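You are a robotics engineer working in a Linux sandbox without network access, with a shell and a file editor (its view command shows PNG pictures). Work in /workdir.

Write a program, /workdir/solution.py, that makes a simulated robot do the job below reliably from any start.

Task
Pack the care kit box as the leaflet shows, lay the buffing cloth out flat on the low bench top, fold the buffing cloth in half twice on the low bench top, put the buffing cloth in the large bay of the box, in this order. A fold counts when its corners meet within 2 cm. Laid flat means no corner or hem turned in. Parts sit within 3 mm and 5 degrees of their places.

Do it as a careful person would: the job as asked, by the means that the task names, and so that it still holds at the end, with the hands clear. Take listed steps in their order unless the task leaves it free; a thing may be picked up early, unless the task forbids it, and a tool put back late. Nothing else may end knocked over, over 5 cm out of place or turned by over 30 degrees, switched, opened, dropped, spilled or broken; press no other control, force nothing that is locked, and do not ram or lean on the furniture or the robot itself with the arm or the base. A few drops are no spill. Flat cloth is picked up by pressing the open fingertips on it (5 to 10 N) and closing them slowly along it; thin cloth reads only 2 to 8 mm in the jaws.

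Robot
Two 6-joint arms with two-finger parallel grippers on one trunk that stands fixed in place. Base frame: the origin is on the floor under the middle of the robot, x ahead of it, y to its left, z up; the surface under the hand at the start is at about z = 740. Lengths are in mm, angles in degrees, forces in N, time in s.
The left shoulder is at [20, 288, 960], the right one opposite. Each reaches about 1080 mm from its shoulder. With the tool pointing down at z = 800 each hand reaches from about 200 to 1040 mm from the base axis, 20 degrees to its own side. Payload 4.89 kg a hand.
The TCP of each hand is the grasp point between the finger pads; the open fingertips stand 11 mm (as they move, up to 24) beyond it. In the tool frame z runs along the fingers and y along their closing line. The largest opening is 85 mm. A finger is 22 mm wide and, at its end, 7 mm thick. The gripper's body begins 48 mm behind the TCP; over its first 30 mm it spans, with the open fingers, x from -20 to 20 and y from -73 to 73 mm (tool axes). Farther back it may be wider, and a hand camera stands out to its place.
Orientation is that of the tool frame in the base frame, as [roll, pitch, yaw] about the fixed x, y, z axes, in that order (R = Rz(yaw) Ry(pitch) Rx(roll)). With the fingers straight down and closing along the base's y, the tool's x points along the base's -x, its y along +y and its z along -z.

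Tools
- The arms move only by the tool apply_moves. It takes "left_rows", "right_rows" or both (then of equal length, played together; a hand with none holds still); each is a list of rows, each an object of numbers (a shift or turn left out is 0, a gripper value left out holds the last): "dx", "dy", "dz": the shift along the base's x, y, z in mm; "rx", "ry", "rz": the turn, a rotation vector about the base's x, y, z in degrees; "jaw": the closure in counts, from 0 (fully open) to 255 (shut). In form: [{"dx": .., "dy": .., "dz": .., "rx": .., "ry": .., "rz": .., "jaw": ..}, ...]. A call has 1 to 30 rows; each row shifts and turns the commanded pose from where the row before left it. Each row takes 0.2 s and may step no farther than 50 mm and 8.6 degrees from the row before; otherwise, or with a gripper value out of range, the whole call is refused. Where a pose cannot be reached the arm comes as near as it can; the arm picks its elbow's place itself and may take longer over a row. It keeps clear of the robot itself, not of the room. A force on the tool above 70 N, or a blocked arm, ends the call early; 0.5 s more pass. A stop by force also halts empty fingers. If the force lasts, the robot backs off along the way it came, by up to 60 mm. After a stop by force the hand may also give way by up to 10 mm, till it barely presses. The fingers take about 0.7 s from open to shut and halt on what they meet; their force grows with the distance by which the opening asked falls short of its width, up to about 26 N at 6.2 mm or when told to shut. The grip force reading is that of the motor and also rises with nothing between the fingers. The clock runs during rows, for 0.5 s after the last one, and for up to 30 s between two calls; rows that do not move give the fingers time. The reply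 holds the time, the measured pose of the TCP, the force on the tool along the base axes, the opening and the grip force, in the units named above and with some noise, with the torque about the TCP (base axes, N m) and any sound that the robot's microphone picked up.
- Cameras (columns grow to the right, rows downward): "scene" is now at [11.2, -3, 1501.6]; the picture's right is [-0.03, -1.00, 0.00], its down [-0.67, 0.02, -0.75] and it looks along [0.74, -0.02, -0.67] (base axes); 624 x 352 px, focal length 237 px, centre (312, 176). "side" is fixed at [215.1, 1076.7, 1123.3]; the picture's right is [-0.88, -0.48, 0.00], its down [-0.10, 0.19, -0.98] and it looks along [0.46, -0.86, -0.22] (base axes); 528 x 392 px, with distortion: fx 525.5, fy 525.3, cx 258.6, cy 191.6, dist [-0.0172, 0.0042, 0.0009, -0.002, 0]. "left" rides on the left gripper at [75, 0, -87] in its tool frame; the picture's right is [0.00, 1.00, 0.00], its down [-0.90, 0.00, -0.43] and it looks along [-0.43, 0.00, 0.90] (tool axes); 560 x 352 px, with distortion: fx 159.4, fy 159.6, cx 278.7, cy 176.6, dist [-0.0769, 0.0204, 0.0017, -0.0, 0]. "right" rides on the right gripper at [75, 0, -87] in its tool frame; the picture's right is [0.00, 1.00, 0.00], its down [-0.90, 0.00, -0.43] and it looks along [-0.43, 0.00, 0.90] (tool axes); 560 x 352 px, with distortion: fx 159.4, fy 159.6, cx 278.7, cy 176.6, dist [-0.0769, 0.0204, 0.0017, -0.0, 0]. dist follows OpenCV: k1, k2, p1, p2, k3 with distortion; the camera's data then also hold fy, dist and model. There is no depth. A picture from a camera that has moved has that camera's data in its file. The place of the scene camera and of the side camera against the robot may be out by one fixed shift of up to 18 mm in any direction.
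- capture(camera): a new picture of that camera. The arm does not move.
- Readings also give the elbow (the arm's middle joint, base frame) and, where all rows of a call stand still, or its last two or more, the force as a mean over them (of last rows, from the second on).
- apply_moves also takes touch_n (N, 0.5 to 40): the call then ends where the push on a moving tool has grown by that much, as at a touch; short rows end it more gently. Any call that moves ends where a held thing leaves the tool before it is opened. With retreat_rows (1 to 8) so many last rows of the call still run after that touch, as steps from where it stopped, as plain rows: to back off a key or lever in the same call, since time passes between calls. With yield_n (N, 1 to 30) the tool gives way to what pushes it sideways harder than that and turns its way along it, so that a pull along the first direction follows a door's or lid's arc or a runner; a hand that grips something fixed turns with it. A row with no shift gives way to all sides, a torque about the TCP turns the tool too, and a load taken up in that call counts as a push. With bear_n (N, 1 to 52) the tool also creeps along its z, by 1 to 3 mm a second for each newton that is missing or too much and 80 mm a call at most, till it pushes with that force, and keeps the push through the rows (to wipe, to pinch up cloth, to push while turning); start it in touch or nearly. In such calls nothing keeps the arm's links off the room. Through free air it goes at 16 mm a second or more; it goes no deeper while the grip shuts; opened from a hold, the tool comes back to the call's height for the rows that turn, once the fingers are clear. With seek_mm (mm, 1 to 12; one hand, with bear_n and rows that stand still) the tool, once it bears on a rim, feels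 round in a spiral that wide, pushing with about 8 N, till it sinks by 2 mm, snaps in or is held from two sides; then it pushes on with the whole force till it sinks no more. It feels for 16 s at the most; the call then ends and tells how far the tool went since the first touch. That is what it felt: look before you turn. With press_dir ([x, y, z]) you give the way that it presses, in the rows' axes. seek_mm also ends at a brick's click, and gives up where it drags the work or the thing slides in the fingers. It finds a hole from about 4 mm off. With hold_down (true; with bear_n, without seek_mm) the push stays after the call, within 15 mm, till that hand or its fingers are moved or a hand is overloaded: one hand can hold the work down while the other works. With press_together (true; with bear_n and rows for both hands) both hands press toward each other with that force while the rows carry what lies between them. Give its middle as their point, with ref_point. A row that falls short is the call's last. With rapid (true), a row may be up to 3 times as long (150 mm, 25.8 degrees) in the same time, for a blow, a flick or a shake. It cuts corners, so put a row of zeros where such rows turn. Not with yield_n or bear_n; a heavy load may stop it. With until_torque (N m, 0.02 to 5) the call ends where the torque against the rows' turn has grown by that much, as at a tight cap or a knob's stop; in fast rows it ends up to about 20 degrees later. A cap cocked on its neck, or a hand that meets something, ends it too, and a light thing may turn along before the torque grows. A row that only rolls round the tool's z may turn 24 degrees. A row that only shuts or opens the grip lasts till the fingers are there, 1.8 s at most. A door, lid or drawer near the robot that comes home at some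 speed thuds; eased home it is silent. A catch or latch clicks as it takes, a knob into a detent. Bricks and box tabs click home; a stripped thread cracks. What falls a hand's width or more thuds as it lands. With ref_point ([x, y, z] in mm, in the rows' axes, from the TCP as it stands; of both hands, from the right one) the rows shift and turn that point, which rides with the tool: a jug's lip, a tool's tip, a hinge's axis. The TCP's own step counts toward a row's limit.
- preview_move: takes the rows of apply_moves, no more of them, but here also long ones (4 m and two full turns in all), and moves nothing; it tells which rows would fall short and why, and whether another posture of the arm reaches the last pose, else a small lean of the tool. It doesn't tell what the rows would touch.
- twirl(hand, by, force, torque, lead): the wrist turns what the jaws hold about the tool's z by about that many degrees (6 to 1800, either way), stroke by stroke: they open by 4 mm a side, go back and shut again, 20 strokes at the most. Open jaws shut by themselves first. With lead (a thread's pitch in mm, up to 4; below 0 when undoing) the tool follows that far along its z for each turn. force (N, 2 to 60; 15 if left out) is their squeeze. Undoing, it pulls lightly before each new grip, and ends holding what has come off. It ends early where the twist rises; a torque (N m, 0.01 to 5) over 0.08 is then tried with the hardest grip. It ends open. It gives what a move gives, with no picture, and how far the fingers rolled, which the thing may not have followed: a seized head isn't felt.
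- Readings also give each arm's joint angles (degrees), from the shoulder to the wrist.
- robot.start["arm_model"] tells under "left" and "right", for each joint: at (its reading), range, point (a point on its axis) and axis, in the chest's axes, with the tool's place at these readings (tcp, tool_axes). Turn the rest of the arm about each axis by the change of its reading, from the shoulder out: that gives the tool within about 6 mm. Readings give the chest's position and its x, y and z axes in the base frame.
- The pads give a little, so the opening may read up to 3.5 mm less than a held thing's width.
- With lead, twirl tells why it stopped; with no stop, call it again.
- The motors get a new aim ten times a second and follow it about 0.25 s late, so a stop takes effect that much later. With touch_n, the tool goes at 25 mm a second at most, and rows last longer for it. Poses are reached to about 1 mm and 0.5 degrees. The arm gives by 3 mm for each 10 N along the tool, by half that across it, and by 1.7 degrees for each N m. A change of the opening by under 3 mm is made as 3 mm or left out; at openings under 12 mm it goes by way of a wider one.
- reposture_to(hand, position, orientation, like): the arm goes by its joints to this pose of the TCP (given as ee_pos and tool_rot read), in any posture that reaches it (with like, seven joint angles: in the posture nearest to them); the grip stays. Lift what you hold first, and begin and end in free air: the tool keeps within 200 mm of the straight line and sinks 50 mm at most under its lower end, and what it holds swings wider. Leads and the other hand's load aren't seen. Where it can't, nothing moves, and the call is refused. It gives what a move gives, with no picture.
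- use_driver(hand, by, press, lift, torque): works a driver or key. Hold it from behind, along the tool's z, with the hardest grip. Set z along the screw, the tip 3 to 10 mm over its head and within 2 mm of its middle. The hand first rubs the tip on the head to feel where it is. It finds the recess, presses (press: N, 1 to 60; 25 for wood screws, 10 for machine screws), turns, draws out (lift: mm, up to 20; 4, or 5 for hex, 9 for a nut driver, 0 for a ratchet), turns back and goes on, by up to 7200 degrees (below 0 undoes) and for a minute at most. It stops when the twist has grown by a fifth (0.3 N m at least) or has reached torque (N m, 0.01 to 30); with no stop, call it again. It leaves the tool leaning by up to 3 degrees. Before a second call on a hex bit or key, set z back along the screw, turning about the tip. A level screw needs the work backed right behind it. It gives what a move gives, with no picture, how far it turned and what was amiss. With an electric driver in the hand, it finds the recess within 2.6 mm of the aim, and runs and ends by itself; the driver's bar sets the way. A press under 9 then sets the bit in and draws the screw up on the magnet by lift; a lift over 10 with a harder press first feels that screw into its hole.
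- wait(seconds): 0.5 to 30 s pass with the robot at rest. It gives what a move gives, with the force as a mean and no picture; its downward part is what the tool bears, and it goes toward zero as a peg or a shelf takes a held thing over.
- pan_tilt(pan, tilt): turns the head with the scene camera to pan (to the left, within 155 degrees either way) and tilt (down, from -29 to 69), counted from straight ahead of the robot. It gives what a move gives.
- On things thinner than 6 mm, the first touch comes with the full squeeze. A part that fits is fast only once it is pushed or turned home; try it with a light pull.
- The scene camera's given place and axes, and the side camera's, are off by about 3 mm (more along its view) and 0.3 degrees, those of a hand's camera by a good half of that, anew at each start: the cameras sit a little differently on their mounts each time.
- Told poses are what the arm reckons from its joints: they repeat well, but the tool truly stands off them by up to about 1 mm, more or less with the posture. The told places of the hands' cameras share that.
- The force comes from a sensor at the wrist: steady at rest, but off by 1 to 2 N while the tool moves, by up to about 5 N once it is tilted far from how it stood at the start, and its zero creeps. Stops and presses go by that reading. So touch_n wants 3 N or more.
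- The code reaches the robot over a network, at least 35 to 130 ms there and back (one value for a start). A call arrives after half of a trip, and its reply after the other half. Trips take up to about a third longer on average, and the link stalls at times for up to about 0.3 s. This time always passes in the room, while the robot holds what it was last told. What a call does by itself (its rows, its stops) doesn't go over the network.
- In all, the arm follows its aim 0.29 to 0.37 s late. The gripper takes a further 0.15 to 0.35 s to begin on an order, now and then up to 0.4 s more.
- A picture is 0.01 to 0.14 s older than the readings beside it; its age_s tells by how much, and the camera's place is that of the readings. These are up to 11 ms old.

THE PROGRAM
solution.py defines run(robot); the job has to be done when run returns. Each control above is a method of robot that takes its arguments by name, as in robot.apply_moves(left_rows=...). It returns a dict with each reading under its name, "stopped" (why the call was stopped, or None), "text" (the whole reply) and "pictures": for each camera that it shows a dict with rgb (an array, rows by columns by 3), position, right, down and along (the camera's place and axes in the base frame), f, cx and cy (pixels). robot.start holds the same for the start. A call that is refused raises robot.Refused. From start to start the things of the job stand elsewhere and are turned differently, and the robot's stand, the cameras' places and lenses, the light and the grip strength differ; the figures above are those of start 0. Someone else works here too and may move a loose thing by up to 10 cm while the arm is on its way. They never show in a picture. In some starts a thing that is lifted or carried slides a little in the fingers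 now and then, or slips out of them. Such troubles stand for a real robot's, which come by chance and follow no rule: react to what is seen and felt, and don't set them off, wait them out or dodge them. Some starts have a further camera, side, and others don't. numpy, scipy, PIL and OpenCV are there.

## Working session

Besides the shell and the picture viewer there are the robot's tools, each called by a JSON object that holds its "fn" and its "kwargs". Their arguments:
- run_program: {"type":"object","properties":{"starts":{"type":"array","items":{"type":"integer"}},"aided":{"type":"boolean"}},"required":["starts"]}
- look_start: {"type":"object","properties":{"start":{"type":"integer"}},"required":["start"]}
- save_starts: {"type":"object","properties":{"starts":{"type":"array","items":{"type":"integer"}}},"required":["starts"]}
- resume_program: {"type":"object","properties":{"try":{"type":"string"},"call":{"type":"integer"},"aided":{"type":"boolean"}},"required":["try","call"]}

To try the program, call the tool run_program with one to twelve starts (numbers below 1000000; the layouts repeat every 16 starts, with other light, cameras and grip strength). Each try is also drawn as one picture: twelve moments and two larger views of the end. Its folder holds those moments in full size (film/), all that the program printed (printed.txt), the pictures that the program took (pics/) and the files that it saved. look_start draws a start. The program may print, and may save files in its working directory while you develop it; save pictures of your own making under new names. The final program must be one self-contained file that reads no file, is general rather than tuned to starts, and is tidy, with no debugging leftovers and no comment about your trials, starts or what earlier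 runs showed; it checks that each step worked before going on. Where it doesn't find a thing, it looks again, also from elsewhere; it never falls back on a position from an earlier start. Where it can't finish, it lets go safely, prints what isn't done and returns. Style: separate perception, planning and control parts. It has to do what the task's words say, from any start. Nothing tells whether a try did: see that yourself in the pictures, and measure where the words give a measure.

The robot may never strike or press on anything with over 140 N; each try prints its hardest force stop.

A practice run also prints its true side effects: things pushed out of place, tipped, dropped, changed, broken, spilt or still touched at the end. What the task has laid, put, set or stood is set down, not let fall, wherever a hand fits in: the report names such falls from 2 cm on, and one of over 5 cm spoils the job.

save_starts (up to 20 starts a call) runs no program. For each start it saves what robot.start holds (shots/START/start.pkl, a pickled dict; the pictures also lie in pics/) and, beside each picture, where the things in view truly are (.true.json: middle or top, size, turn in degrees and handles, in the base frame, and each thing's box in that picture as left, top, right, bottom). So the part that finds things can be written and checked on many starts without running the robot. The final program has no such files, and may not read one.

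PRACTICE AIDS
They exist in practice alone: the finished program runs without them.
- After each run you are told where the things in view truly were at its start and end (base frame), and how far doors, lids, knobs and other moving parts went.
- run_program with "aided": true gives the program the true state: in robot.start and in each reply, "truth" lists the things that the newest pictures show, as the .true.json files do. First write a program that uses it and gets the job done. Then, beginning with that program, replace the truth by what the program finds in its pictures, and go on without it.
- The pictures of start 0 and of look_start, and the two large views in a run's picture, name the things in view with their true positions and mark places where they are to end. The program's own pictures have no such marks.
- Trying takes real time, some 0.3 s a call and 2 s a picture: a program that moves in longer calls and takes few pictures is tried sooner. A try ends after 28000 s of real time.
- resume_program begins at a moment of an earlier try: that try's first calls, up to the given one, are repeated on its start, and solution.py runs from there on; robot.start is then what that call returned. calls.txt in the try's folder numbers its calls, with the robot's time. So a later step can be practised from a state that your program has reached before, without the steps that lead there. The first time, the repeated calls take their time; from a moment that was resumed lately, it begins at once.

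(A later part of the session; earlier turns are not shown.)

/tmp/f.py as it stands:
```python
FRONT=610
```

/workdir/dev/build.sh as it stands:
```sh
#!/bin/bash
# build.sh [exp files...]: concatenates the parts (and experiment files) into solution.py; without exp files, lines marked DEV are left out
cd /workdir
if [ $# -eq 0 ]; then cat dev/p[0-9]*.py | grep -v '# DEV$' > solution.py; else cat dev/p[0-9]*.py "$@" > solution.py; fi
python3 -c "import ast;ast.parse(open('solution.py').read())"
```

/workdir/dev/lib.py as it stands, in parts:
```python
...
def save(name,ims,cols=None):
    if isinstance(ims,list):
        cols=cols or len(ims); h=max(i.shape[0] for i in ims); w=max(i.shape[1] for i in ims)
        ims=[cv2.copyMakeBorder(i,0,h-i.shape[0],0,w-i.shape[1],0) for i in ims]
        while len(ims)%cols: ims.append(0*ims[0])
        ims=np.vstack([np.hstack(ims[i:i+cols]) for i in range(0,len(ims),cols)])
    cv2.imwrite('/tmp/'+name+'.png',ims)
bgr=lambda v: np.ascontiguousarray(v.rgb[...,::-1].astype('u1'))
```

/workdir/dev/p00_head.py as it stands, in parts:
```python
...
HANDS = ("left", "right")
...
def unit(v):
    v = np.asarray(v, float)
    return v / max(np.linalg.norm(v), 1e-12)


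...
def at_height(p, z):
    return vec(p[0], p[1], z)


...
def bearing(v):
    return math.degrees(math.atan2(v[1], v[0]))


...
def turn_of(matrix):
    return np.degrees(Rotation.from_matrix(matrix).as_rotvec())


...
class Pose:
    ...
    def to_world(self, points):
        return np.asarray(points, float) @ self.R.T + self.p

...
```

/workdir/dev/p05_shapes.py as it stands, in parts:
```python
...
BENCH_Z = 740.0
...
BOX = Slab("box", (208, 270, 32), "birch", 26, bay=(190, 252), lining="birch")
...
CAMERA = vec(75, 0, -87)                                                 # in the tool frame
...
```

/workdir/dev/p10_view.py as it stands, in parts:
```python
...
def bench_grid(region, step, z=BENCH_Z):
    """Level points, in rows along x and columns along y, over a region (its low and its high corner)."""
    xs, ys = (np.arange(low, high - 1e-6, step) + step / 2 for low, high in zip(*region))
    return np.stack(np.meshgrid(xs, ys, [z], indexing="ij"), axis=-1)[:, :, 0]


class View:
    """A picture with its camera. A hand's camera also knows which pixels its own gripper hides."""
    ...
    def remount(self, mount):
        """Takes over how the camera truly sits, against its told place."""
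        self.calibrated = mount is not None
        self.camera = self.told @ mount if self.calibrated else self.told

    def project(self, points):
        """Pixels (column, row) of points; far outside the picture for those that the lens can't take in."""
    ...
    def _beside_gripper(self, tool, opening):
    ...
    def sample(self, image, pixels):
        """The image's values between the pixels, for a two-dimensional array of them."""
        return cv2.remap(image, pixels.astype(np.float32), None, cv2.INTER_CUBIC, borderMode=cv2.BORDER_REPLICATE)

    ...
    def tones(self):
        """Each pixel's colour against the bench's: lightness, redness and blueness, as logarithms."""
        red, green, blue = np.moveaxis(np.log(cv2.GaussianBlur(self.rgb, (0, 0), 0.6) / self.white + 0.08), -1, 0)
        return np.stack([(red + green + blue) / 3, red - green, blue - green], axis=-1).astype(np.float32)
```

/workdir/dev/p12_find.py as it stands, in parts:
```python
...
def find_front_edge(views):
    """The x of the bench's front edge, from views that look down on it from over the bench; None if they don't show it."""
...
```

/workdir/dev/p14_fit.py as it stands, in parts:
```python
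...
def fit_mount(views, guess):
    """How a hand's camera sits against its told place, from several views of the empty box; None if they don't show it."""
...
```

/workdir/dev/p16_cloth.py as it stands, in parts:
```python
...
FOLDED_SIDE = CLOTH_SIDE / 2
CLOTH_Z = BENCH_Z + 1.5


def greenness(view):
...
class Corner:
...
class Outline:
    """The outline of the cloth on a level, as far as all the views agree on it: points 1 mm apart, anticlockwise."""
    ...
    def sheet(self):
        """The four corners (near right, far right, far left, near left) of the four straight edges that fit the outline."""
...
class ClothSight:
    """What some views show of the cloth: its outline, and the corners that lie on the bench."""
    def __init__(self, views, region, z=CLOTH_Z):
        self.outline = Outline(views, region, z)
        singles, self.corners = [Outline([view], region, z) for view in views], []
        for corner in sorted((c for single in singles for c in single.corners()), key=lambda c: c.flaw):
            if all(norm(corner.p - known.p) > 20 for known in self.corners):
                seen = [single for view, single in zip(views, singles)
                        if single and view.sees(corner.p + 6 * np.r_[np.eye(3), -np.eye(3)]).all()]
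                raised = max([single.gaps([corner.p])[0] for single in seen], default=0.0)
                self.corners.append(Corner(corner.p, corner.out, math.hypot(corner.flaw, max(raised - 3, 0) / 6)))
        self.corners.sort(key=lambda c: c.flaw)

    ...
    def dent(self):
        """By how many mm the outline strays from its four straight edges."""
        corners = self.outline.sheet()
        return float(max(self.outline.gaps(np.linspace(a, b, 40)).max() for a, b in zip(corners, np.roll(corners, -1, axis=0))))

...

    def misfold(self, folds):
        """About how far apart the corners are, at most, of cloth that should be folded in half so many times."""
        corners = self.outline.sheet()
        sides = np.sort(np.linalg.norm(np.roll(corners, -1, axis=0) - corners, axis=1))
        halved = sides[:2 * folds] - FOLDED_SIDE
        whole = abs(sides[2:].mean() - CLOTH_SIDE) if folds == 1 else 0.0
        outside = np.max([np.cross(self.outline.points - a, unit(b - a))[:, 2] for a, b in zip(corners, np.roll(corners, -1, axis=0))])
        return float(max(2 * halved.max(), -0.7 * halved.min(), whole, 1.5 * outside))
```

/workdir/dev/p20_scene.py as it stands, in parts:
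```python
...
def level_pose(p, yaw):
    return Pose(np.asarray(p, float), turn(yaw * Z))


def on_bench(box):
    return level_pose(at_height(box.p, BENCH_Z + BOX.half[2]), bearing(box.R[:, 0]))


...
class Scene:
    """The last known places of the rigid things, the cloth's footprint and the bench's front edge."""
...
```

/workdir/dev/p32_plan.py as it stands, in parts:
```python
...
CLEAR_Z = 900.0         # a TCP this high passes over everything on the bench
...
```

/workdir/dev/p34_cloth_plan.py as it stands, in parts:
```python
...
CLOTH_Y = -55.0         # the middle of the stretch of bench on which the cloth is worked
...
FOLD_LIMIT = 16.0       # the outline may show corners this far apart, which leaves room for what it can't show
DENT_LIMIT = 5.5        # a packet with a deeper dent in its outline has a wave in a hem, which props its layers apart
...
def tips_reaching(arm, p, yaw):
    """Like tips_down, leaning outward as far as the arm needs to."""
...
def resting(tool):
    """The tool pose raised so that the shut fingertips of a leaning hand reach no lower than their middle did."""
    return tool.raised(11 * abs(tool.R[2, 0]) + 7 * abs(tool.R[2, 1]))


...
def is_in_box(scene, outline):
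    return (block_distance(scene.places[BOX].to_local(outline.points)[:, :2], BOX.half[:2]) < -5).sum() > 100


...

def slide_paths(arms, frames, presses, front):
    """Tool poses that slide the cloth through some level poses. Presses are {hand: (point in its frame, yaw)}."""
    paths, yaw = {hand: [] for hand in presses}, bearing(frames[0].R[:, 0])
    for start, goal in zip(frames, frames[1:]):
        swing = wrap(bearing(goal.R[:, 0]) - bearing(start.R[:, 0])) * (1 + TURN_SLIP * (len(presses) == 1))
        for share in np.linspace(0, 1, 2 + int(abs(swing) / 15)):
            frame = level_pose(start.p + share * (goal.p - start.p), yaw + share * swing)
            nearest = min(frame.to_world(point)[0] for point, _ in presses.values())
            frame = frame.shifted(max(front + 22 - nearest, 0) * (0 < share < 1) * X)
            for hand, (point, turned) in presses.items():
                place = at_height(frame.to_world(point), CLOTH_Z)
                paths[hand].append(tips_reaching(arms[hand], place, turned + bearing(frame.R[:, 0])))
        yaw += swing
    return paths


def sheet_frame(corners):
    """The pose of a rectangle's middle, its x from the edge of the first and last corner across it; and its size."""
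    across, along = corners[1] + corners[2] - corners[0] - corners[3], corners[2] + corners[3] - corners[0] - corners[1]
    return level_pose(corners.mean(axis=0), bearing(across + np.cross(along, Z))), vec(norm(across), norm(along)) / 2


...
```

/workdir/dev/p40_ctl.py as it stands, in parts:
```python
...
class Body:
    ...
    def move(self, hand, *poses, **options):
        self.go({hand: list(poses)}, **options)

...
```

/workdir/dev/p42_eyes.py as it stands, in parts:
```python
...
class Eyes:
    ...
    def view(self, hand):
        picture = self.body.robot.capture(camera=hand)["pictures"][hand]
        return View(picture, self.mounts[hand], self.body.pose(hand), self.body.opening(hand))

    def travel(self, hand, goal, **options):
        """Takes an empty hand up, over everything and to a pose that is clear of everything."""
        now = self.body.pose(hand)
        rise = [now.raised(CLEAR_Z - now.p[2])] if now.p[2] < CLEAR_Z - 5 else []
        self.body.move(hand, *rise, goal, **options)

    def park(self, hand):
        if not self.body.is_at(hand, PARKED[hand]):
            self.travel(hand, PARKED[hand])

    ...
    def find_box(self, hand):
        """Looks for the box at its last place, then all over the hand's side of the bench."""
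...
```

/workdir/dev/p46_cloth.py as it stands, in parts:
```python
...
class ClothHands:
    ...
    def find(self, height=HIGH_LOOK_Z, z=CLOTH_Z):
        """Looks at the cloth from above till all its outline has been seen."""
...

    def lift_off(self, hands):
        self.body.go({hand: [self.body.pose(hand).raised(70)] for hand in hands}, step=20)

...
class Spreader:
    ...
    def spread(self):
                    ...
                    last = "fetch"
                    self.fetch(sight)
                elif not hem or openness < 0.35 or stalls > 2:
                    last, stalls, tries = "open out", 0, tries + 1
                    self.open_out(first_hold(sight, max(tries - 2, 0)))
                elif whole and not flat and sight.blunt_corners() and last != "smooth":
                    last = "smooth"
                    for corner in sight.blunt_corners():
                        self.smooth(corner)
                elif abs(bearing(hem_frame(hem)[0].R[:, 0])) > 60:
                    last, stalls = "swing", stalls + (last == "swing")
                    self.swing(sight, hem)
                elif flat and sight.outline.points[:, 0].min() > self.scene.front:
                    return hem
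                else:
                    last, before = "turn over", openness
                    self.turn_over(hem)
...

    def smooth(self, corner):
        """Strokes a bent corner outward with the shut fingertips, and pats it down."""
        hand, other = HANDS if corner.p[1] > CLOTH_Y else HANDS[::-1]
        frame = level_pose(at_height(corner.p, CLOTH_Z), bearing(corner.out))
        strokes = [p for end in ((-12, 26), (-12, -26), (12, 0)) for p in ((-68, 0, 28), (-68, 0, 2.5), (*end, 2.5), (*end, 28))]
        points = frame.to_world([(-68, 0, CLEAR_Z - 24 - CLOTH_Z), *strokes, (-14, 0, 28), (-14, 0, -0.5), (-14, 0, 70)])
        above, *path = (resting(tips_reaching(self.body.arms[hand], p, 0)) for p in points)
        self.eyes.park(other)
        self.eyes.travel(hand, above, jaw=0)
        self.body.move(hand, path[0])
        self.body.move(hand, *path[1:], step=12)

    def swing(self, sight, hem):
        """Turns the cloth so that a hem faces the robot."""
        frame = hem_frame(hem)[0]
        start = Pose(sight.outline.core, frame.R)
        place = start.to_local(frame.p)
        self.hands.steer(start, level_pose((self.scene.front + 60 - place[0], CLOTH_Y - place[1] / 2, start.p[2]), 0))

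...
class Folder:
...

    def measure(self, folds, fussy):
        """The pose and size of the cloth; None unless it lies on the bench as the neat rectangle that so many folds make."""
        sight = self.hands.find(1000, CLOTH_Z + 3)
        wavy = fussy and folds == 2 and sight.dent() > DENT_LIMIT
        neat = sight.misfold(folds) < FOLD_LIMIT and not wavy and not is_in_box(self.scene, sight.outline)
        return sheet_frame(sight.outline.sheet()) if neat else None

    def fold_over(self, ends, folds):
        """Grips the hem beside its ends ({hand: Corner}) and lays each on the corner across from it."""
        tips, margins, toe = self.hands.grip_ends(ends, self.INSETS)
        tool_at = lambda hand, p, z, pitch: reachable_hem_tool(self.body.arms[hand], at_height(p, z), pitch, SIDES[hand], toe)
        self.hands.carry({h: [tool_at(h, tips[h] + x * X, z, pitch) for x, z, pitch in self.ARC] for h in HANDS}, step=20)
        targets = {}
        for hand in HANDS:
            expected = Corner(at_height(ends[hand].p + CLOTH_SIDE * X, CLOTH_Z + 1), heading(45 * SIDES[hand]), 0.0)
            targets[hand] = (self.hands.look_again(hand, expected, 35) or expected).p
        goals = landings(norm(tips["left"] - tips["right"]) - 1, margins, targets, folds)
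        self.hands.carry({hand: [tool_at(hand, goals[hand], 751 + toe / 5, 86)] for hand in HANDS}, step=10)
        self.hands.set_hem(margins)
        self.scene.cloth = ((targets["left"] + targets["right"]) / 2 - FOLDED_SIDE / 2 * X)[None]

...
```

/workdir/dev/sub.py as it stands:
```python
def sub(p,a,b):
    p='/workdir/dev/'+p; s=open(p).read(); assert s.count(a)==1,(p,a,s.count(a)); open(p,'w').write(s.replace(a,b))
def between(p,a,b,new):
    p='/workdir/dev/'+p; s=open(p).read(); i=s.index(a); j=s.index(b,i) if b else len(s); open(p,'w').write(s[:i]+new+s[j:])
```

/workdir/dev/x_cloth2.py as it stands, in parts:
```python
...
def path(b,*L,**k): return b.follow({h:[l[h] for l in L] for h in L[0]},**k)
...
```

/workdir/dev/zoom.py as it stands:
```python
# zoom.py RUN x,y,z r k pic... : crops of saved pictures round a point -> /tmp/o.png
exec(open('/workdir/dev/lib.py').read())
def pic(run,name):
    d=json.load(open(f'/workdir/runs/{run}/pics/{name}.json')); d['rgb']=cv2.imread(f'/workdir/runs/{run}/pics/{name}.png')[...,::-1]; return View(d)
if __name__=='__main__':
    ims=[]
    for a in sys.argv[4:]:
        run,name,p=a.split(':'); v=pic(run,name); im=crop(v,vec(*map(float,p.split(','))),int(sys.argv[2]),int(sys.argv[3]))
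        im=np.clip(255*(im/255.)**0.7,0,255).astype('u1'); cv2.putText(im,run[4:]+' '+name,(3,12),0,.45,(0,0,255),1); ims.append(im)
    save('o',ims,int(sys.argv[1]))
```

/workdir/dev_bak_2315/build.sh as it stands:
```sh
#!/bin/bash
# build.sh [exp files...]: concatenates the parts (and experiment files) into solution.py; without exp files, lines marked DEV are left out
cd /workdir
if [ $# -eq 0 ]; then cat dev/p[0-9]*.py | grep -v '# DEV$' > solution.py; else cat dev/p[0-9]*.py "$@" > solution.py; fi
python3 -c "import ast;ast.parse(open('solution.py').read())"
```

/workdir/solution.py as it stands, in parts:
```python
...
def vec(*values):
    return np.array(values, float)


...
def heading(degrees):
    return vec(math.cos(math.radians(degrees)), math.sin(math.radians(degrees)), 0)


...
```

```bash
cd /workdir; cp -r dev dev_bak_0210; cat > /tmp/ed.py <<'E'
from sub import *
sub('p16_cloth.py','''        self.outline = Outline(views, region, z)
        singles''','''        self.views, self.outline = views, Outline(views, region, z)
        singles''')
sub('p16_cloth.py','''    def misfold(self, folds):''','''    def gapes(self):
        """Places along the far edge at which a dark gap shows inside the outline: there a hem curls up from the layer below."""
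        points = self.outline.points
        inward = np.array([unit(np.cross(Z, along)) for along in np.roll(points, -12, axis=0) - np.roll(points, 12, axis=0)])
        rungs = points[:, None] + np.arange(5, 22)[:, None] * inward[:, None]
        lightness = [view.sample(view.tones[..., 0], view.project(rungs)) for view in self.views]
        darkness = [np.median(rung[:, 9:], axis=1) - rung[:, :4].min(axis=1) for rung in lightness]
        dark = ndimage.uniform_filter1d(darkness, 17, mode="wrap").min(axis=0) > GAP_DARKNESS
        beside = np.flatnonzero(ndimage.maximum_filter1d(dark & (inward[:, 0] < -0.6), 25, mode="wrap"))
        return [Corner(points[index], X, 9.0) for index in beside[4::16]]

    def misfold(self, folds):''')
sub('p16_cloth.py','''CLOTH_Z = BENCH_Z + 1.5
''','''CLOTH_Z = BENCH_Z + 1.5
GAP_DARKNESS = 0.17     # how much darker than the cloth a gap between its layers is, at least (see View.tones)
''')
sub('p34_cloth_plan.py','''def slide_paths(''','''def corner_strokes(corner):
    """The fingertips' way to stroke a bent corner outward, and to pat it down."""
    strokes = [p for end in ((-12, 26), (-12, -26), (12, 0)) for p in ((-68, 0, 28), (-68, 0, 2.5), (*end, 2.5), (*end, 28))]
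    return level_pose(at_height(corner.p, CLOTH_Z), bearing(corner.out)).to_world([*strokes, (-14, 0, 28), (-14, 0, -0.5), (-14, 0, 28)])


def hem_strokes(places):
    """The fingertips' way to stroke the upper layer's hem outward at these places, and to pat it down."""
    way = ((-50, 28), (-44, 6.5), (-2, 5.5), (-6, 0), (-6, 28))
    return [at_height(place.p + along * place.out, CLOTH_Z + z) for place in places for along, z in way]


def slide_paths(''')
between('p46_cloth.py','    def smooth(self, corner):','    def swing(','')
sub('p46_cloth.py','self.smooth(corner)','self.hands.stroke(corner_strokes(corner))')
sub('p46_cloth.py','''    def lift_off(self, hands):''','''    def stroke(self, points):
        """Takes the shut fingertips of the nearer hand through these points."""
        hand, other = HANDS if np.mean(points, axis=0)[1] > CLOTH_Y else HANDS[::-1]
        above, *path = (resting(tips_reaching(self.body.arms[hand], p, 0)) for p in (at_height(points[0], CLEAR_Z - 24), *points))
        self.eyes.park(other)
        self.eyes.travel(hand, above, jaw=0)
        self.body.move(hand, path[0])
        self.body.move(hand, *path[1:], step=12)
        self.lift_off([hand])

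    def lift_off(self, hands):''')
between('p46_cloth.py','    def measure(self, folds, fussy):','    def fold_over(','''    def measure(self, folds, fussy, stroked=False):
        """The pose and size of the cloth; None unless it lies on the bench as the neat rectangle that so many folds make."""
        sight = self.hands.find(1000, CLOTH_Z + 3)
        if sight.misfold(folds) > FOLD_LIMIT or is_in_box(self.scene, sight.outline):
            return None
        gapes = sight.gapes() if folds == 1 else []
        if gapes and not stroked:
            self.hands.stroke(hem_strokes(gapes))
            return self.measure(folds, fussy, stroked=True)
        wavy = gapes or folds == 2 and sight.dent() > DENT_LIMIT
        return None if wavy and fussy else sheet_frame(sight.outline.sheet())

''')
E
cd dev; python3 - < /tmp/ed.py; cd ..; cat > /tmp/t.py <<'E'
import sys; sys.argv=['x']
exec(open('/workdir/dev/zoom.py').read().split("if __name__")[0])
P=pickle.load(open('/tmp/pairs.pkl','rb')); REG=((560,-330),(1080,220))
for run,g,kind,a,b in P:
    if kind!='F1': continue
    s=ClothSight([pic(run,a),pic(run,b)],REG,744.5)
    if s.misfold(1)>25: continue
    n=[]
    for GAP_DARKNESS in (.1,.12,.14,.17,.2,.23): n.append(len(s.gapes()))
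    GAP_DARKNESS=.17
    print(run,a[:3],g,n,[c.p[:2].round().tolist() for c in s.gapes()])
# mounts for start 46
run='050_start46'
for names,reg in ((['011_left','013_left','016_left','018_left'],((640,-150),(1050,420))),(['036_right','038_right','041_right','043_right'],((640,-150),(1050,420)))):
    V=[pic(run,n) for n in names]; sc=Scene(); print([v.camera.p.round() for v in V],sc.find_box(V,reg))
    m=fit_mount(V,on_bench(sc.places[BOX])); print(m.p.round(2),turn_of(m.R).round(3))
    [v.remount(m) for v in V]; print(find_front_edge(V))
E
python3 /tmp/t.py
```

```text
045_start10 180 12 [2, 0, 0, 0, 0, 0] []
046_start11 448 12 [0, 0, 0, 0, 0, 0] []
046_start8 487 15 [0, 0, 0, 0, 0, 0] []
047_start14 472 13 [2, 0, 0, 0, 0, 0] []
047_start15 421 15 [0, 0, 0, 0, 0, 0] []
048_start17 473 6 [3, 3, 2, 0, 0, 0] []
048_start18 464 9 [2, 0, 0, 0, 0, 0] []
048_start21 586 15 [2, 0, 0, 0, 0, 0] []
048_start23 547 10 [4, 4, 3, 2, 0, 0] [[892.0, 26.0], [895.0, 42.0]]
049_start32 565 18 [0, 0, 0, 0, 0, 0] []
049_start35 516 30 [6, 5, 5, 3, 3, 2] [[884.0, 58.0], [885.0, 74.0], [886.0, 88.0]]
049_start36 609 17 [3, 3, 2, 0, 0, 0] []
049_start41 444 12 [2, 0, 0, 0, 0, 0] []
049_start41 779 12 [3, 2, 2, 0, 0, 0] []
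050_start42 439 12 [0, 0, 0, 0, 0, 0] []
050_start45 406 15 [0, 0, 0, 0, 0, 0] []
050_start38 396 7 [0, 0, 0, 0, 0, 0] []
050_start44 535 19 [6, 0, 0, 0, 0, 0] []
050_start47 363 13 [0, 0, 0, 0, 0, 0] []
050_start46 441 23 [4, 4, 4, 4, 3, 2] [[901.0, -190.0], [900.0, -174.0], [897.0, -158.0], [895.0, -144.0]]
050_start43 618 9 [3, 2, 0, 0, 0, 0] []
050_start43 823 9 [5, 4, 0, 0, 0, 0] []
050_start40 454 11 [4, 0, 0, 0, 0, 0] []
050_start40 615 11 [2, 0, 0, 0, 0, 0] []
[array([778., 261., 976.]), array([778., 322., 976.]), array([778., 262., 976.]), array([ 780.,  263., 1026.])] FalseTraceback (most recent call last):
  File "/tmp/t.py", line 16, in <module>
    m=fit_mount(V,on_bench(sc.places[BOX])); print(m.p.round(2),turn_of(m.R).round(3))
                           ~~~~~~~~~^^^^^
KeyError: <__main__.Slab object at 0x7f536525ead0>
```

```bash
cd /workdir; grep -n "PACKING_Y *=\|ASIDE_Y *=\|PACKING_Y, ASIDE_Y" dev/p*.py; cat > /tmp/t.py <<'E'
import sys; sys.argv=['x']
exec(open('/workdir/dev/zoom.py').read().split("if __name__")[0])
run='050_start46'
def pv(n):
    v=pic(run,n); R=v.told.R@np.array([[0,1,0],[-.9,0,-.43],[-.43,0,.9]]); R=Rotation.from_matrix(R).as_matrix()
    v.clear=v._beside_gripper(Pose(v.told.p-R@CAMERA,R),85); return v
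names=sorted((f[:-4] for f in os.listdir(f'/workdir/runs/{run}/pics') if f.endswith('.png') and not f.startswith('000')),key=lambda n:int(n.split('_')[0]))
print([(n,pic(run,n).told.p.round().tolist()) for n in names[:14]])
for first,cal in ((['003_left','006_left'],['009_left','011_left','013_left','016_left']),(['034_right','038_right'],['036_right','038_right','041_right','043_right'])):
    sc=Scene(); print(sc.find_box([pv(n) for n in first],((640,-150),(1050,420))))
    V=[pv(n) for n in cal]
    m=fit_mount(V,on_bench(sc.places[BOX])); print(m.p.round(2),turn_of(m.R).round(3))
    [v.remount(m) for v in V]; print(find_front_edge(V))
E
python3 /tmp/t.py
```

```text
dev/p32_plan.py:9:PACKING_Y = 90.0        # the box stands here to be packed,
dev/p32_plan.py:10:ASIDE_Y = 305.0         # and here while the cloth is worked
[('003_left', [779.0, 130.0, 1079.0]), ('006_left', [739.0, -0.0, 1079.0]), ('009_left', [778.0, 212.0, 976.0]), ('011_left', [778.0, 261.0, 976.0]), ('013_left', [778.0, 322.0, 976.0]), ('016_left', [778.0, 262.0, 976.0]), ('018_left', [780.0, 263.0, 1026.0]), ('030_left', [769.0, 90.0, 1026.0]), ('034_right', [768.0, 92.0, 1027.0]), ('036_right', [769.0, 43.0, 977.0]), ('038_right', [768.0, 93.0, 976.0]), ('041_right', [749.0, 137.0, 977.0]), ('043_right', [768.0, 93.0, 977.0]), ('046_right', [719.0, -129.0, 1030.0])]
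True
[ 1.15  2.85 -0.19] [0.098 0.037 0.1  ]
609.25
True
[-0.99 -0.28 -0.35] [-0.158  0.038 -0.268]
609.75
```

```bash
cd /workdir; R=050_start44; ls runs/$R/pics | grep png | tail -26 | tr '\n' ' '; cat > /tmp/t.py <<'E'
import sys; sys.argv=['x']
exec(open('/workdir/dev/zoom.py').read().split("if __name__")[0])
run='050_start44'
names=sorted((f[:-4] for f in os.listdir(f'/workdir/runs/{run}/pics') if f.endswith('.png') and not f.startswith('000')),key=lambda n:int(n.split('_')[0]))[-24:]
ims=[]
for n in names:
    v=pic(run,n); g=bench_grid(((570,-250),(950,130)),1.2)[::-1,::-1]
    if v.camera.p[1]>200 and v.camera.p[0]>700 and n>'57': g=bench_grid(((680,210),(890,420)),.66,750)[::-1,::-1]
    im=cv2.remap(bgr(v),v.project(g).astype('f4'),None,cv2.INTER_CUBIC); im=np.clip(255*(im/255.)**0.8,0,255).astype('u1'); cv2.putText(im,n,(3,12),0,.45,(0,0,255),1); ims.append(im)
save('o',ims,6)
E
python3 /tmp/t.py
```

```text
465_left.png 466_right.png 481_right.png 483_right.png 492_left.png 493_right.png 508_right.png 510_right.png 518_left.png 519_right.png 524_left.png 525_right.png 535_right.png 537_right.png 544_right.png 549_left.png 550_right.png 560_right.png 562_right.png 569_right.png 576_left.png 588_left.png 590_left.png 592_left.png 594_left.png 596_left.png 
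```

View /tmp/o.png

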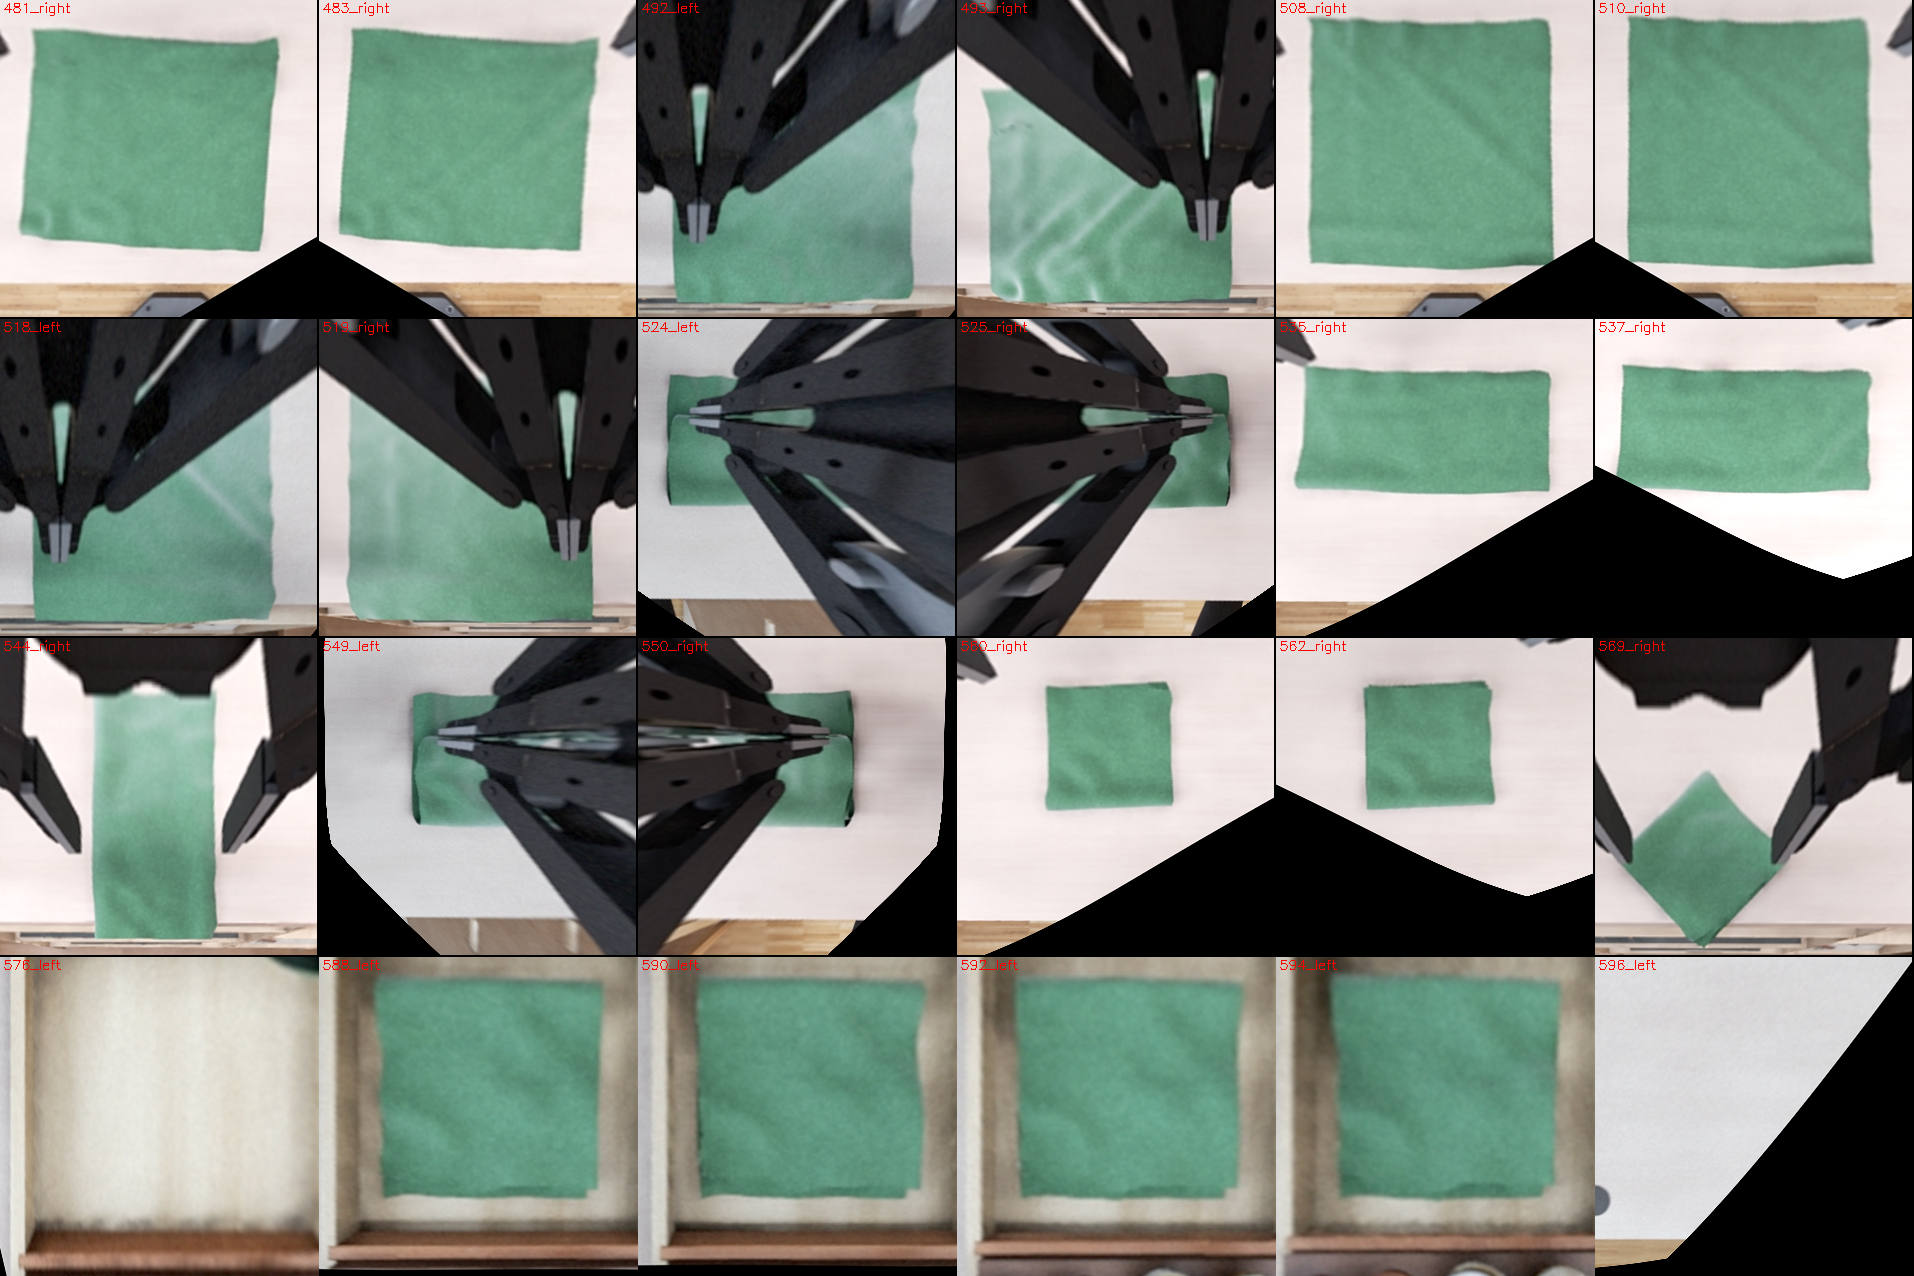

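```bash
cd /workdir; for r in 045_start10 046_start11 046_start8 047_start14 047_start15 048_start17 048_start18 048_start21 048_start23; do echo $r $(grep -o "spring, anchor = .*" runs/$r/solution.py); grep -h "^misfold 2" runs/$r/log.txt | tail -2 | cut -c1-150; done
```

```text
045_start10 spring, anchor = (vec(3, 0, 0), 0.5) if folds == 1 else (vec(9, 2, 0), 0.1)
misfold 2 12.6 GAPS [6 8 9 9 14 14] TRUE [884 -135 741] [882 -126 742] [884 -138 748] [878 -139 747] top 754 open 0.27 (0.0s)
misfold 2 9.7 GAPS [5 8 9 9 10 12] TRUE [724 377 747] [729 369 748] [726 377 752] [734 376 754] top 768 open 0.25 (0.0s)
046_start11 spring, anchor = (vec(3, 0, 0), 0.5) if folds == 1 else (vec(9, 2, 0), 0.1)
misfold 2 4.4 GAPS [5 5 6 6 6 7] TRUE [887 -131 742] [883 -129 741] [881 -131 746] [885 -126 745] top 753 open 0.26 (0.0s)
misfold 2 9.7 GAPS [1 4 8 9 11 12] TRUE [734 380 748] [730 381 747] [738 373 752] [737 373 751] top 760 open 0.26 (0.0s)
046_start8 spring, anchor = (vec(3, 0, 0), 0.5) if folds == 1 else (vec(9, 2, 0), 0.1)
misfold 2 6.1 GAPS [3 4 4 4 5 7] TRUE [887 -131 741] [884 -131 747] [887 -132 746] [884 -131 743] top 759 open 0.26 (0.0s)
misfold 2 7.6 GAPS [6 6 7 10 10 15] TRUE [731 372 747] [742 368 757] [735 369 756] [735 368 750] top 765 open 0.25 (0.0s)
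047_start14 spring, anchor = (vec(3, 0, 0), 0.5) if folds == 1 else (vec(9, 2, 0), 0.1)
misfold 2 5.1 GAPS [4 4 5 8 9 10] TRUE [888 -127 748] [887 -123 745] [889 -126 744] [883 -131 741] top 755 open 0.26 (0.0s)
misfold 2 8.6 GAPS [3 5 6 9 11 13] TRUE [732 372 755] [732 372 752] [728 375 752] [739 372 746] top 760 open 0.27 (0.0s)
047_start15 spring, anchor = (vec(3, 0, 0), 0.5) if folds == 1 else (vec(9, 2, 0), 0.1)
misfold 2 3.8 GAPS [3 6 6 6 8 8] TRUE [935 -130 741] [932 -131 742] [935 -134 746] [931 -127 747] top 756 open 0.26 (0.0s)
misfold 2 9.0 GAPS [2 6 7 10 10 15] TRUE [775 381 748] [781 380 749] [781 381 751] [788 374 752] top 765 open 0.25 (0.0s)
048_start17 spring, anchor = (vec(3, 0, 0), 0.5) if folds == 1 else (vec(9, 2, 0), 0.1)
misfold 2 3.4 GAPS [5 6 7 8 11 13] TRUE [884 -130 742] [890 -130 743] [888 -134 748] [879 -128 741] top 757 open 0.25 (0.0s)
misfold 2 7.9 GAPS [1 4 5 5 6 6] TRUE [736 373 748] [732 371 750] [734 373 753] [736 374 747] top 759 open 0.26 (0.0s)
048_start18 spring, anchor = (vec(3, 0, 0), 0.5) if folds == 1 else (vec(9, 2, 0), 0.1)
misfold 2 7.4 GAPS [2 4 5 5 6 7] TRUE [881 -132 745] [883 -128 744] [885 -131 742] [881 -134 746] top 760 open 0.25 (0.0s)
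misfold 2 12.9 GAPS [3 3 6 7 8 9] TRUE [735 372 751] [732 371 751] [729 377 752] [737 374 753] top 762 open 0.26 (0.0s)
048_start21 spring, anchor = (vec(3, 0, 0), 0.5) if folds == 1 else (vec(9, 2, 0), 0.1)
misfold 2 4.8 GAPS [2 5 5 6 7 8] TRUE [888 -126 745] [889 -127 744] [889 -132 741] [887 -130 748] top 760 open 0.25 (0.0s)
misfold 2 9.9 GAPS [4 5 8 8 12 15] TRUE [733 369 751] [730 372 750] [726 378 747] [736 371 755] top 764 open 0.26 (0.0s)
048_start23 spring, anchor = (vec(3, 0, 0), 0.5) if folds == 1 else (vec(9, 2, 0), 0.1)
misfold 2 4.2 GAPS [5 5 9 12 15 17] TRUE [883 -129 750] [881 -125 749] [881 -133 752] [872 -121 743] top 756 open 0.26 (0.0s)
misfold 2 14.5 GAPS [4 6 7 7 9 10] TRUE [728 376 754] [732 368 751] [733 372 756] [731 378 754] top 761 open 0.27 (0.0s)
```

```bash
cd /workdir; cat dev/m1.py | cut -c1-220; sed -n 1,60p dev/mock.py | cut -c1-200
```

```text
def run(robot):
    global Outline
    body, scene = Body(robot), Scene(); scene.front=FRONT
    eyes = Eyes(body, scene); hands = ClothHands(body, eyes, scene); sp=Spreader(hands); fo=Folder(hands)
    scene.places[BOX]=box_goal(scene,305); scene.refit_box=lambda *a:True
    class O:
        sure=np.ones(200,bool)
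        def __init__(s,*a): s.points=vec(FRONT+140,-80,741.5)+np.array([heading(a)*vec(70,195,0) for a in np.linspace(0,360,200)])
        def gaps(s,p): return [0]
        def corner_near(s,c,r): return c
        def corners(s): return [Corner(vec(FRONT+70,-90,741.5),heading(195),.5)]
    Outline=O; hands.end_at_edge=lambda v,e,*a:e
    class S: outline=O()
    for p,o in ((vec(938,-119,741.5),76),(vec(FRONT+70,-140,741.5),180)):
        eyes.park('left'); eyes.park('right')
        scene.cloth=p[None].copy(); print(p,robot.n); sp.open_out(Corner(p,heading(o),.5))
    for sw in (0,-30,58,-58,90,-110):
        F=level_pose((FRONT+170,-55,741.5),sw); print('turn',sw,robot.n)
        C={'left':Corner(F.to_world((-145,125,0)),heading(135+sw),0),'right':Corner(F.to_world((-145,-125,0)),heading(225+sw),0)}
        S.outline.core=F.p
        sp.turn_over(C) if abs(sw)<60 else sp.swing(S,C)
    F=level_pose((FRONT+70,8,741.5),10); print('short',robot.n); sp.turn_over(sheet_ends(F,(0,235))); print('shorter',robot.n); sp.turn_over(sheet_ends(F,(0,192)))
    F=level_pose((FRONT+170,-55,741.5),0);C=sheet_ends(F,(290,290))
    print('fold',robot.n); fo.first_fold(C); print('f2',robot.n); fo.second_fold(level_pose((FRONT+197,-55,744),2),vec(144,290)); print('stow',robot.n); fo.stow(level_pose((FRONT+197,-55,744),2),vec(144,144))
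    print('stow',robot.n); fo.stow(level_pose((FRONT+207,-45,744),-2),vec(144,144))
    for a in (45,135,225,315):
        print('smooth',a,robot.n); sp.smooth(Corner(F.p+205*heading(a),heading(a),9))
    print('fetch',robot.n); S.outline.core=fo.bay().p; sp.fetch(S)
    for h in HANDS:
        body.move(h,tips_down((FRONT,0,1000),0),jaw=0); print('drop',robot.n); hands.drop()
"""Kinematic mock robot to catch script bugs offline. usage: mock.py start"""
import sys,pickle,os,numpy as np,copy
os.chdir('/tmp'); sys.path.insert(0,'/workdir/dev')
from truth import truth
G={}; exec(compile(open('/workdir/solution.py').read(),'solution.py','exec'),G)
FR=G.get('FRONT',610)
from scipy.spatial.transform import Rotation
g=np.stack(np.meshgrid(np.arange(-42,102,4.),np.arange(-80,81,4.),np.arange(-130,26,4.)),-1).reshape(-1,3); dd=G['gripper_distance'](g,30); CLOUD=g[(dd<0.5)&(dd>-4)]
class Mock:
    class Refused(Exception): pass
    def __init__(s,n):
        s.start=pickle.load(open(f'/workdir/shots/{n}/start.pkl','rb')); s.T=list(truth(n).values()); s.start['truth']=s.T
        s.K={h:G['Kinematics'](s.start,h) for h in G['HANDS']}; s.r=dict(s.start); s.t=0; s.n=0
        s.P={h:G['Pose'](np.array(s.start[h+'_ee_pos']),Rotation.from_euler('xyz',s.start[h+'_tool_rot'],degrees=True).as_matrix()) for h in s.K}
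    def apply_moves(s,left_rows=None,right_rows=None,**o):
        s.n+=1; TR={}
        for h,rows in (('left',left_rows),('right',right_rows)):
            if not rows: continue
            assert 1<=len(rows)<=30
            bad=None
            for r in rows:
                d=np.array([r.get(k,0) for k in ('dx','dy','dz')],float); w=np.array([r.get(k,0) for k in ('rx','ry','rz')],float)
                assert np.linalg.norm(d)<=50 and np.linalg.norm(w)<=8.6,(d,w)
                s.P[h]=G['Pose'](s.P[h].p+d,G['turn'](w)@s.P[h].R); q=s.K[h].solve(s.P[h]); TR.setdefault(h,[]).append(s.P[h])
                if q is None: bad=s.P[h]
                else:
                    if abs(q[5]-s.r[h+'_joint angles'][6])>60: print('ROLL JUMP',h,s.n)
                    s.r[h+'_joint angles']=list(np.insert(q,2,0))
                if 'jaw' in r: s.r[h+'_opening']=max(85-r['jaw']/2.95,2.); s.r[h+'_finger_force']=25
            if bad: print('UNREACHABLE call',s.n,h,bad.p.round(),bad.R[:,2].round(2))
            s.r[h+'_ee_pos']=list(s.P[h].p); s.r[h+'_tool_rot']=list(Rotation.from_matrix(s.P[h].R).as_euler('xyz',degrees=True))
        for i in range(len(left_rows or right_rows)):
            A,B=(TR[h][i] if h in TR else s.P[h] for h in s.K); d=G['gripper_distance'](B.to_local(A.to_world(CLOUD)),30).min()
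            db=min((np.maximum(np.linalg.norm(q[:,:2]-(672+FR-610,237),axis=1)-18,q[:,2]-858)).min() for q in (A.to_world(CLOUD),B.to_world(CLOUD)))
            dc=min((np.maximum(np.linalg.norm(q[:,:2]-c,axis=1)-r,q[:,2]-top)).min() for q in (A.to_world(CLOUD),B.to_world(CLOUD)) for c,r,top in (((672+FR-610,378),14,823),((672+FR-610,335),17,830),
            if d<6 or db<12 or dc<16: print('NEAR call',s.n,'hands %.0f bottle %.0f cork %.0f'%(d,db,dc),A.p.round(),B.p.round()); break
        s.t+=.2*len(left_rows or right_rows)+.6; s.r.update(time_s=round(s.t,1),stopped=None,text=''); return dict(s.r)
    def wait(s,seconds): s.t+=seconds; return dict(s.r,stopped=None)
    def pan_tilt(s,pan,tilt): return dict(s.r,stopped=None)
    def capture(s,camera):
        p=dict(s.start['pictures'].get(camera,s.start['pictures']['scene']))
        if camera in s.P:
            P=s.P[camera]; p.update(position=list(P.to_world([75,0,-87])),right=list(P.R@[0,1,0]),down=list(P.R@[-.9026,0,-.4305]),along=list(P.R@[-.4305,0,.9026]))
        return dict(pictures={camera:p},truth=s.T)
m=Mock(int(sys.argv[1])); G['run'](m); print('mock ok: calls',m.n,'time',round(m.t))
```

```bash
cd /workdir; python3 - <<'E'
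p='/workdir/dev/m1.py'; s=open(p).read()
s=s.replace("sp.smooth(Corner(F.p+205*heading(a),heading(a),9))","hands.stroke(corner_strokes(Corner(F.p+205*heading(a),heading(a),9)))\n    for ys in ((-200,-184,-168,-150),(58,74,90),(-200,-184,74,90)):\n        print('hem',ys,robot.n); hands.stroke(hem_strokes([Corner(vec(FRONT+291,y,744.5),X,9) for y in ys]))")
open(p,'w').write(s)
E
for F in 610 660; do echo FRONT=$F > /tmp/f.py; dev/build.sh /tmp/f.py dev/m1.py; python3 dev/mock.py 0 | tail -16; done; dev/build.sh; diff solution.py runs/050_start42/solution.py; awk 'length>136' solution.py | head; python3 -m pyflakes solution.py
```

```text
NEAR call 249 hands 619 bottle 66 cork 11 [745. 318. 804.] [ 470. -540.  980.]
smooth 45 250
smooth 135 255
smooth 225 261
smooth 315 268
hem (-200, -184, -168, -150) 274
hem (58, 74, 90) 279
hem (-200, -184, 74, 90) 285
fetch 292
NEAR call 300 hands -16 bottle 152 cork 192 [ 780.  129. 1149.] [888.  86. 867.]
NEAR call 301 hands -3 bottle 152 cork 192 [747.  -8. 920.] [888.  86. 867.]
NEAR call 304 hands 1 bottle 52 cork 94 [750. 115. 776.] [888.  86. 867.]
NEAR call 305 hands -6 bottle 67 cork 111 [727.  96. 862.] [888.  86. 867.]
drop 305
drop 314
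mock ok: calls 322 time 862
smooth 225 261
smooth 315 268
hem (-200, -184, -168, -150) 273
hem (58, 74, 90) 278
UNREACHABLE call 279 right [ 943. -151.  900.] [ 0.08  0.03 -1.  ]
hem (-200, -184, 74, 90) 284
fetch 291
NEAR call 299 hands -9 bottle 151 cork 187 [ 822.  101. 1149.] [935.  84. 867.]
NEAR call 300 hands -28 bottle 151 cork 187 [795. -46. 960.] [935.  84. 867.]
NEAR call 301 hands -1 bottle 52 cork 94 [800. 115. 759.] [935.  84. 867.]
NEAR call 302 hands -1 bottle 52 cork 94 [800. 115. 759.] [935.  84. 867.]
NEAR call 303 hands -9 bottle 52 cork 94 [800. 115. 776.] [935.  84. 867.]
NEAR call 304 hands -6 bottle 67 cork 111 [777.  96. 862.] [935.  84. 867.]
drop 304
drop 313
mock ok: calls 321 time 864
712d711
< GAP_DARKNESS = 0.17     # how much darker than the cloth a gap between its layers is, at least (see View.tones)
838c837
<         self.views, self.outline = views, Outline(views, region, z)
---
>         self.outline = Outline(views, region, z)
867,877d865
<     def gapes(self):
<         """Places along the far edge at which a dark gap shows inside the outline: there a hem curls up from the layer below."""
<         points = self.outline.points
<         inward = np.array([unit(np.cross(Z, along)) for along in np.roll(points, -12, axis=0) - np.roll(points, 12, axis=0)])
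<         rungs = points[:, None] + np.arange(5, 22)[:, None] * inward[:, None]
<         lightness = [view.sample(view.tones[..., 0], view.project(rungs)) for view in self.views]
<         darkness = [np.median(rung[:, 9:], axis=1) - rung[:, :4].min(axis=1) for rung in lightness]
<         dark = ndimage.uniform_filter1d(darkness, 17, mode="wrap").min(axis=0) > GAP_DARKNESS
<         beside = np.flatnonzero(ndimage.maximum_filter1d(dark & (inward[:, 0] < -0.6), 25, mode="wrap"))
<         return [Corner(points[index], X, 9.0) for index in beside[4::16]]
< 
1521,1532d1508
< def corner_strokes(corner):
<     """The fingertips' way to stroke a bent corner outward, and to pat it down."""
<     strokes = [p for end in ((-12, 26), (-12, -26), (12, 0)) for p in ((-68, 0, 28), (-68, 0, 2.5), (*end, 2.5), (*end, 28))]
<     return level_pose(at_height(corner.p, CLOTH_Z), bearing(corner.out)).to_world([*strokes, (-14, 0, 28), (-14, 0, -0.5), (-14, 0, 28)])
< 
< 
< def hem_strokes(places):
<     """The fingertips' way to stroke the upper layer's hem outward at these places, and to pat it down."""
<     way = ((-50, 28), (-44, 6.5), (-2, 5.5), (-6, 0), (-6, 28))
<     return [at_height(place.p + along * place.out, CLOTH_Z + z) for place in places for along, z in way]
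< 
< 
2188,2197d2163
<     def stroke(self, points):
<         """Takes the shut fingertips of the nearer hand through these points."""
<         hand, other = HANDS if np.mean(points, axis=0)[1] > CLOTH_Y else HANDS[::-1]
<         above, *path = (resting(tips_reaching(self.body.arms[hand], p, 0)) for p in (at_height(points[0], CLEAR_Z - 24), *points))
<         self.eyes.park(other)
<         self.eyes.travel(hand, above, jaw=0)
<         self.body.move(hand, path[0])
<         self.body.move(hand, *path[1:], step=12)
<         self.lift_off([hand])
< 
2323c2289
<                         self.hands.stroke(corner_strokes(corner))
---
>                         self.smooth(corner)
2344a2311,2322
>     def smooth(self, corner):
>         """Strokes a bent corner outward with the shut fingertips, and pats it down."""
>         hand, other = HANDS if corner.p[1] > CLOTH_Y else HANDS[::-1]
>         frame = level_pose(at_height(corner.p, CLOTH_Z), bearing(corner.out))
>         strokes = [p for end in ((-12, 26), (-12, -26), (12, 0)) for p in ((-68, 0, 28), (-68, 0, 2.5), (*end, 2.5), (*end, 28))]
>         points = frame.to_world([(-68, 0, CLEAR_Z - 24 - CLOTH_Z), *strokes, (-14, 0, 28), (-14, 0, -0.5), (-14, 0, 70)])
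>         above, *path = (resting(tips_reaching(self.body.arms[hand], p, 0)) for p in points)
>         self.eyes.park(other)
>         self.eyes.travel(hand, above, jaw=0)
>         self.body.move(hand, path[0])
>         self.body.move(hand, *path[1:], step=12)
> 
2412c2390
<     def measure(self, folds, fussy, stroked=False):
---
>     def measure(self, folds, fussy):
2415,2422c2393,2395
<         if sight.misfold(folds) > FOLD_LIMIT or is_in_box(self.scene, sight.outline):
<             return None
<         gapes = sight.gapes() if folds == 1 else []
<         if gapes and not stroked:
<             self.hands.stroke(hem_strokes(gapes))
<             return self.measure(folds, fussy, stroked=True)
<         wavy = gapes or folds == 2 and sight.dent() > DENT_LIMIT
<         return None if wavy and fussy else sheet_frame(sight.outline.sheet())
---
>         wavy = fussy and folds == 2 and sight.dent() > DENT_LIMIT
>         neat = sight.misfold(folds) < FOLD_LIMIT and not wavy and not is_in_box(self.scene, sight.outline)
>         return sheet_frame(sight.outline.sheet()) if neat else None
    return level_pose(at_height(corner.p, CLOTH_Z), bearing(corner.out)).to_world([*strokes, (-14, 0, 28), (-14, 0, -0.5), (-14, 0, 28)])
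python3.13: No module named pyflakes
```

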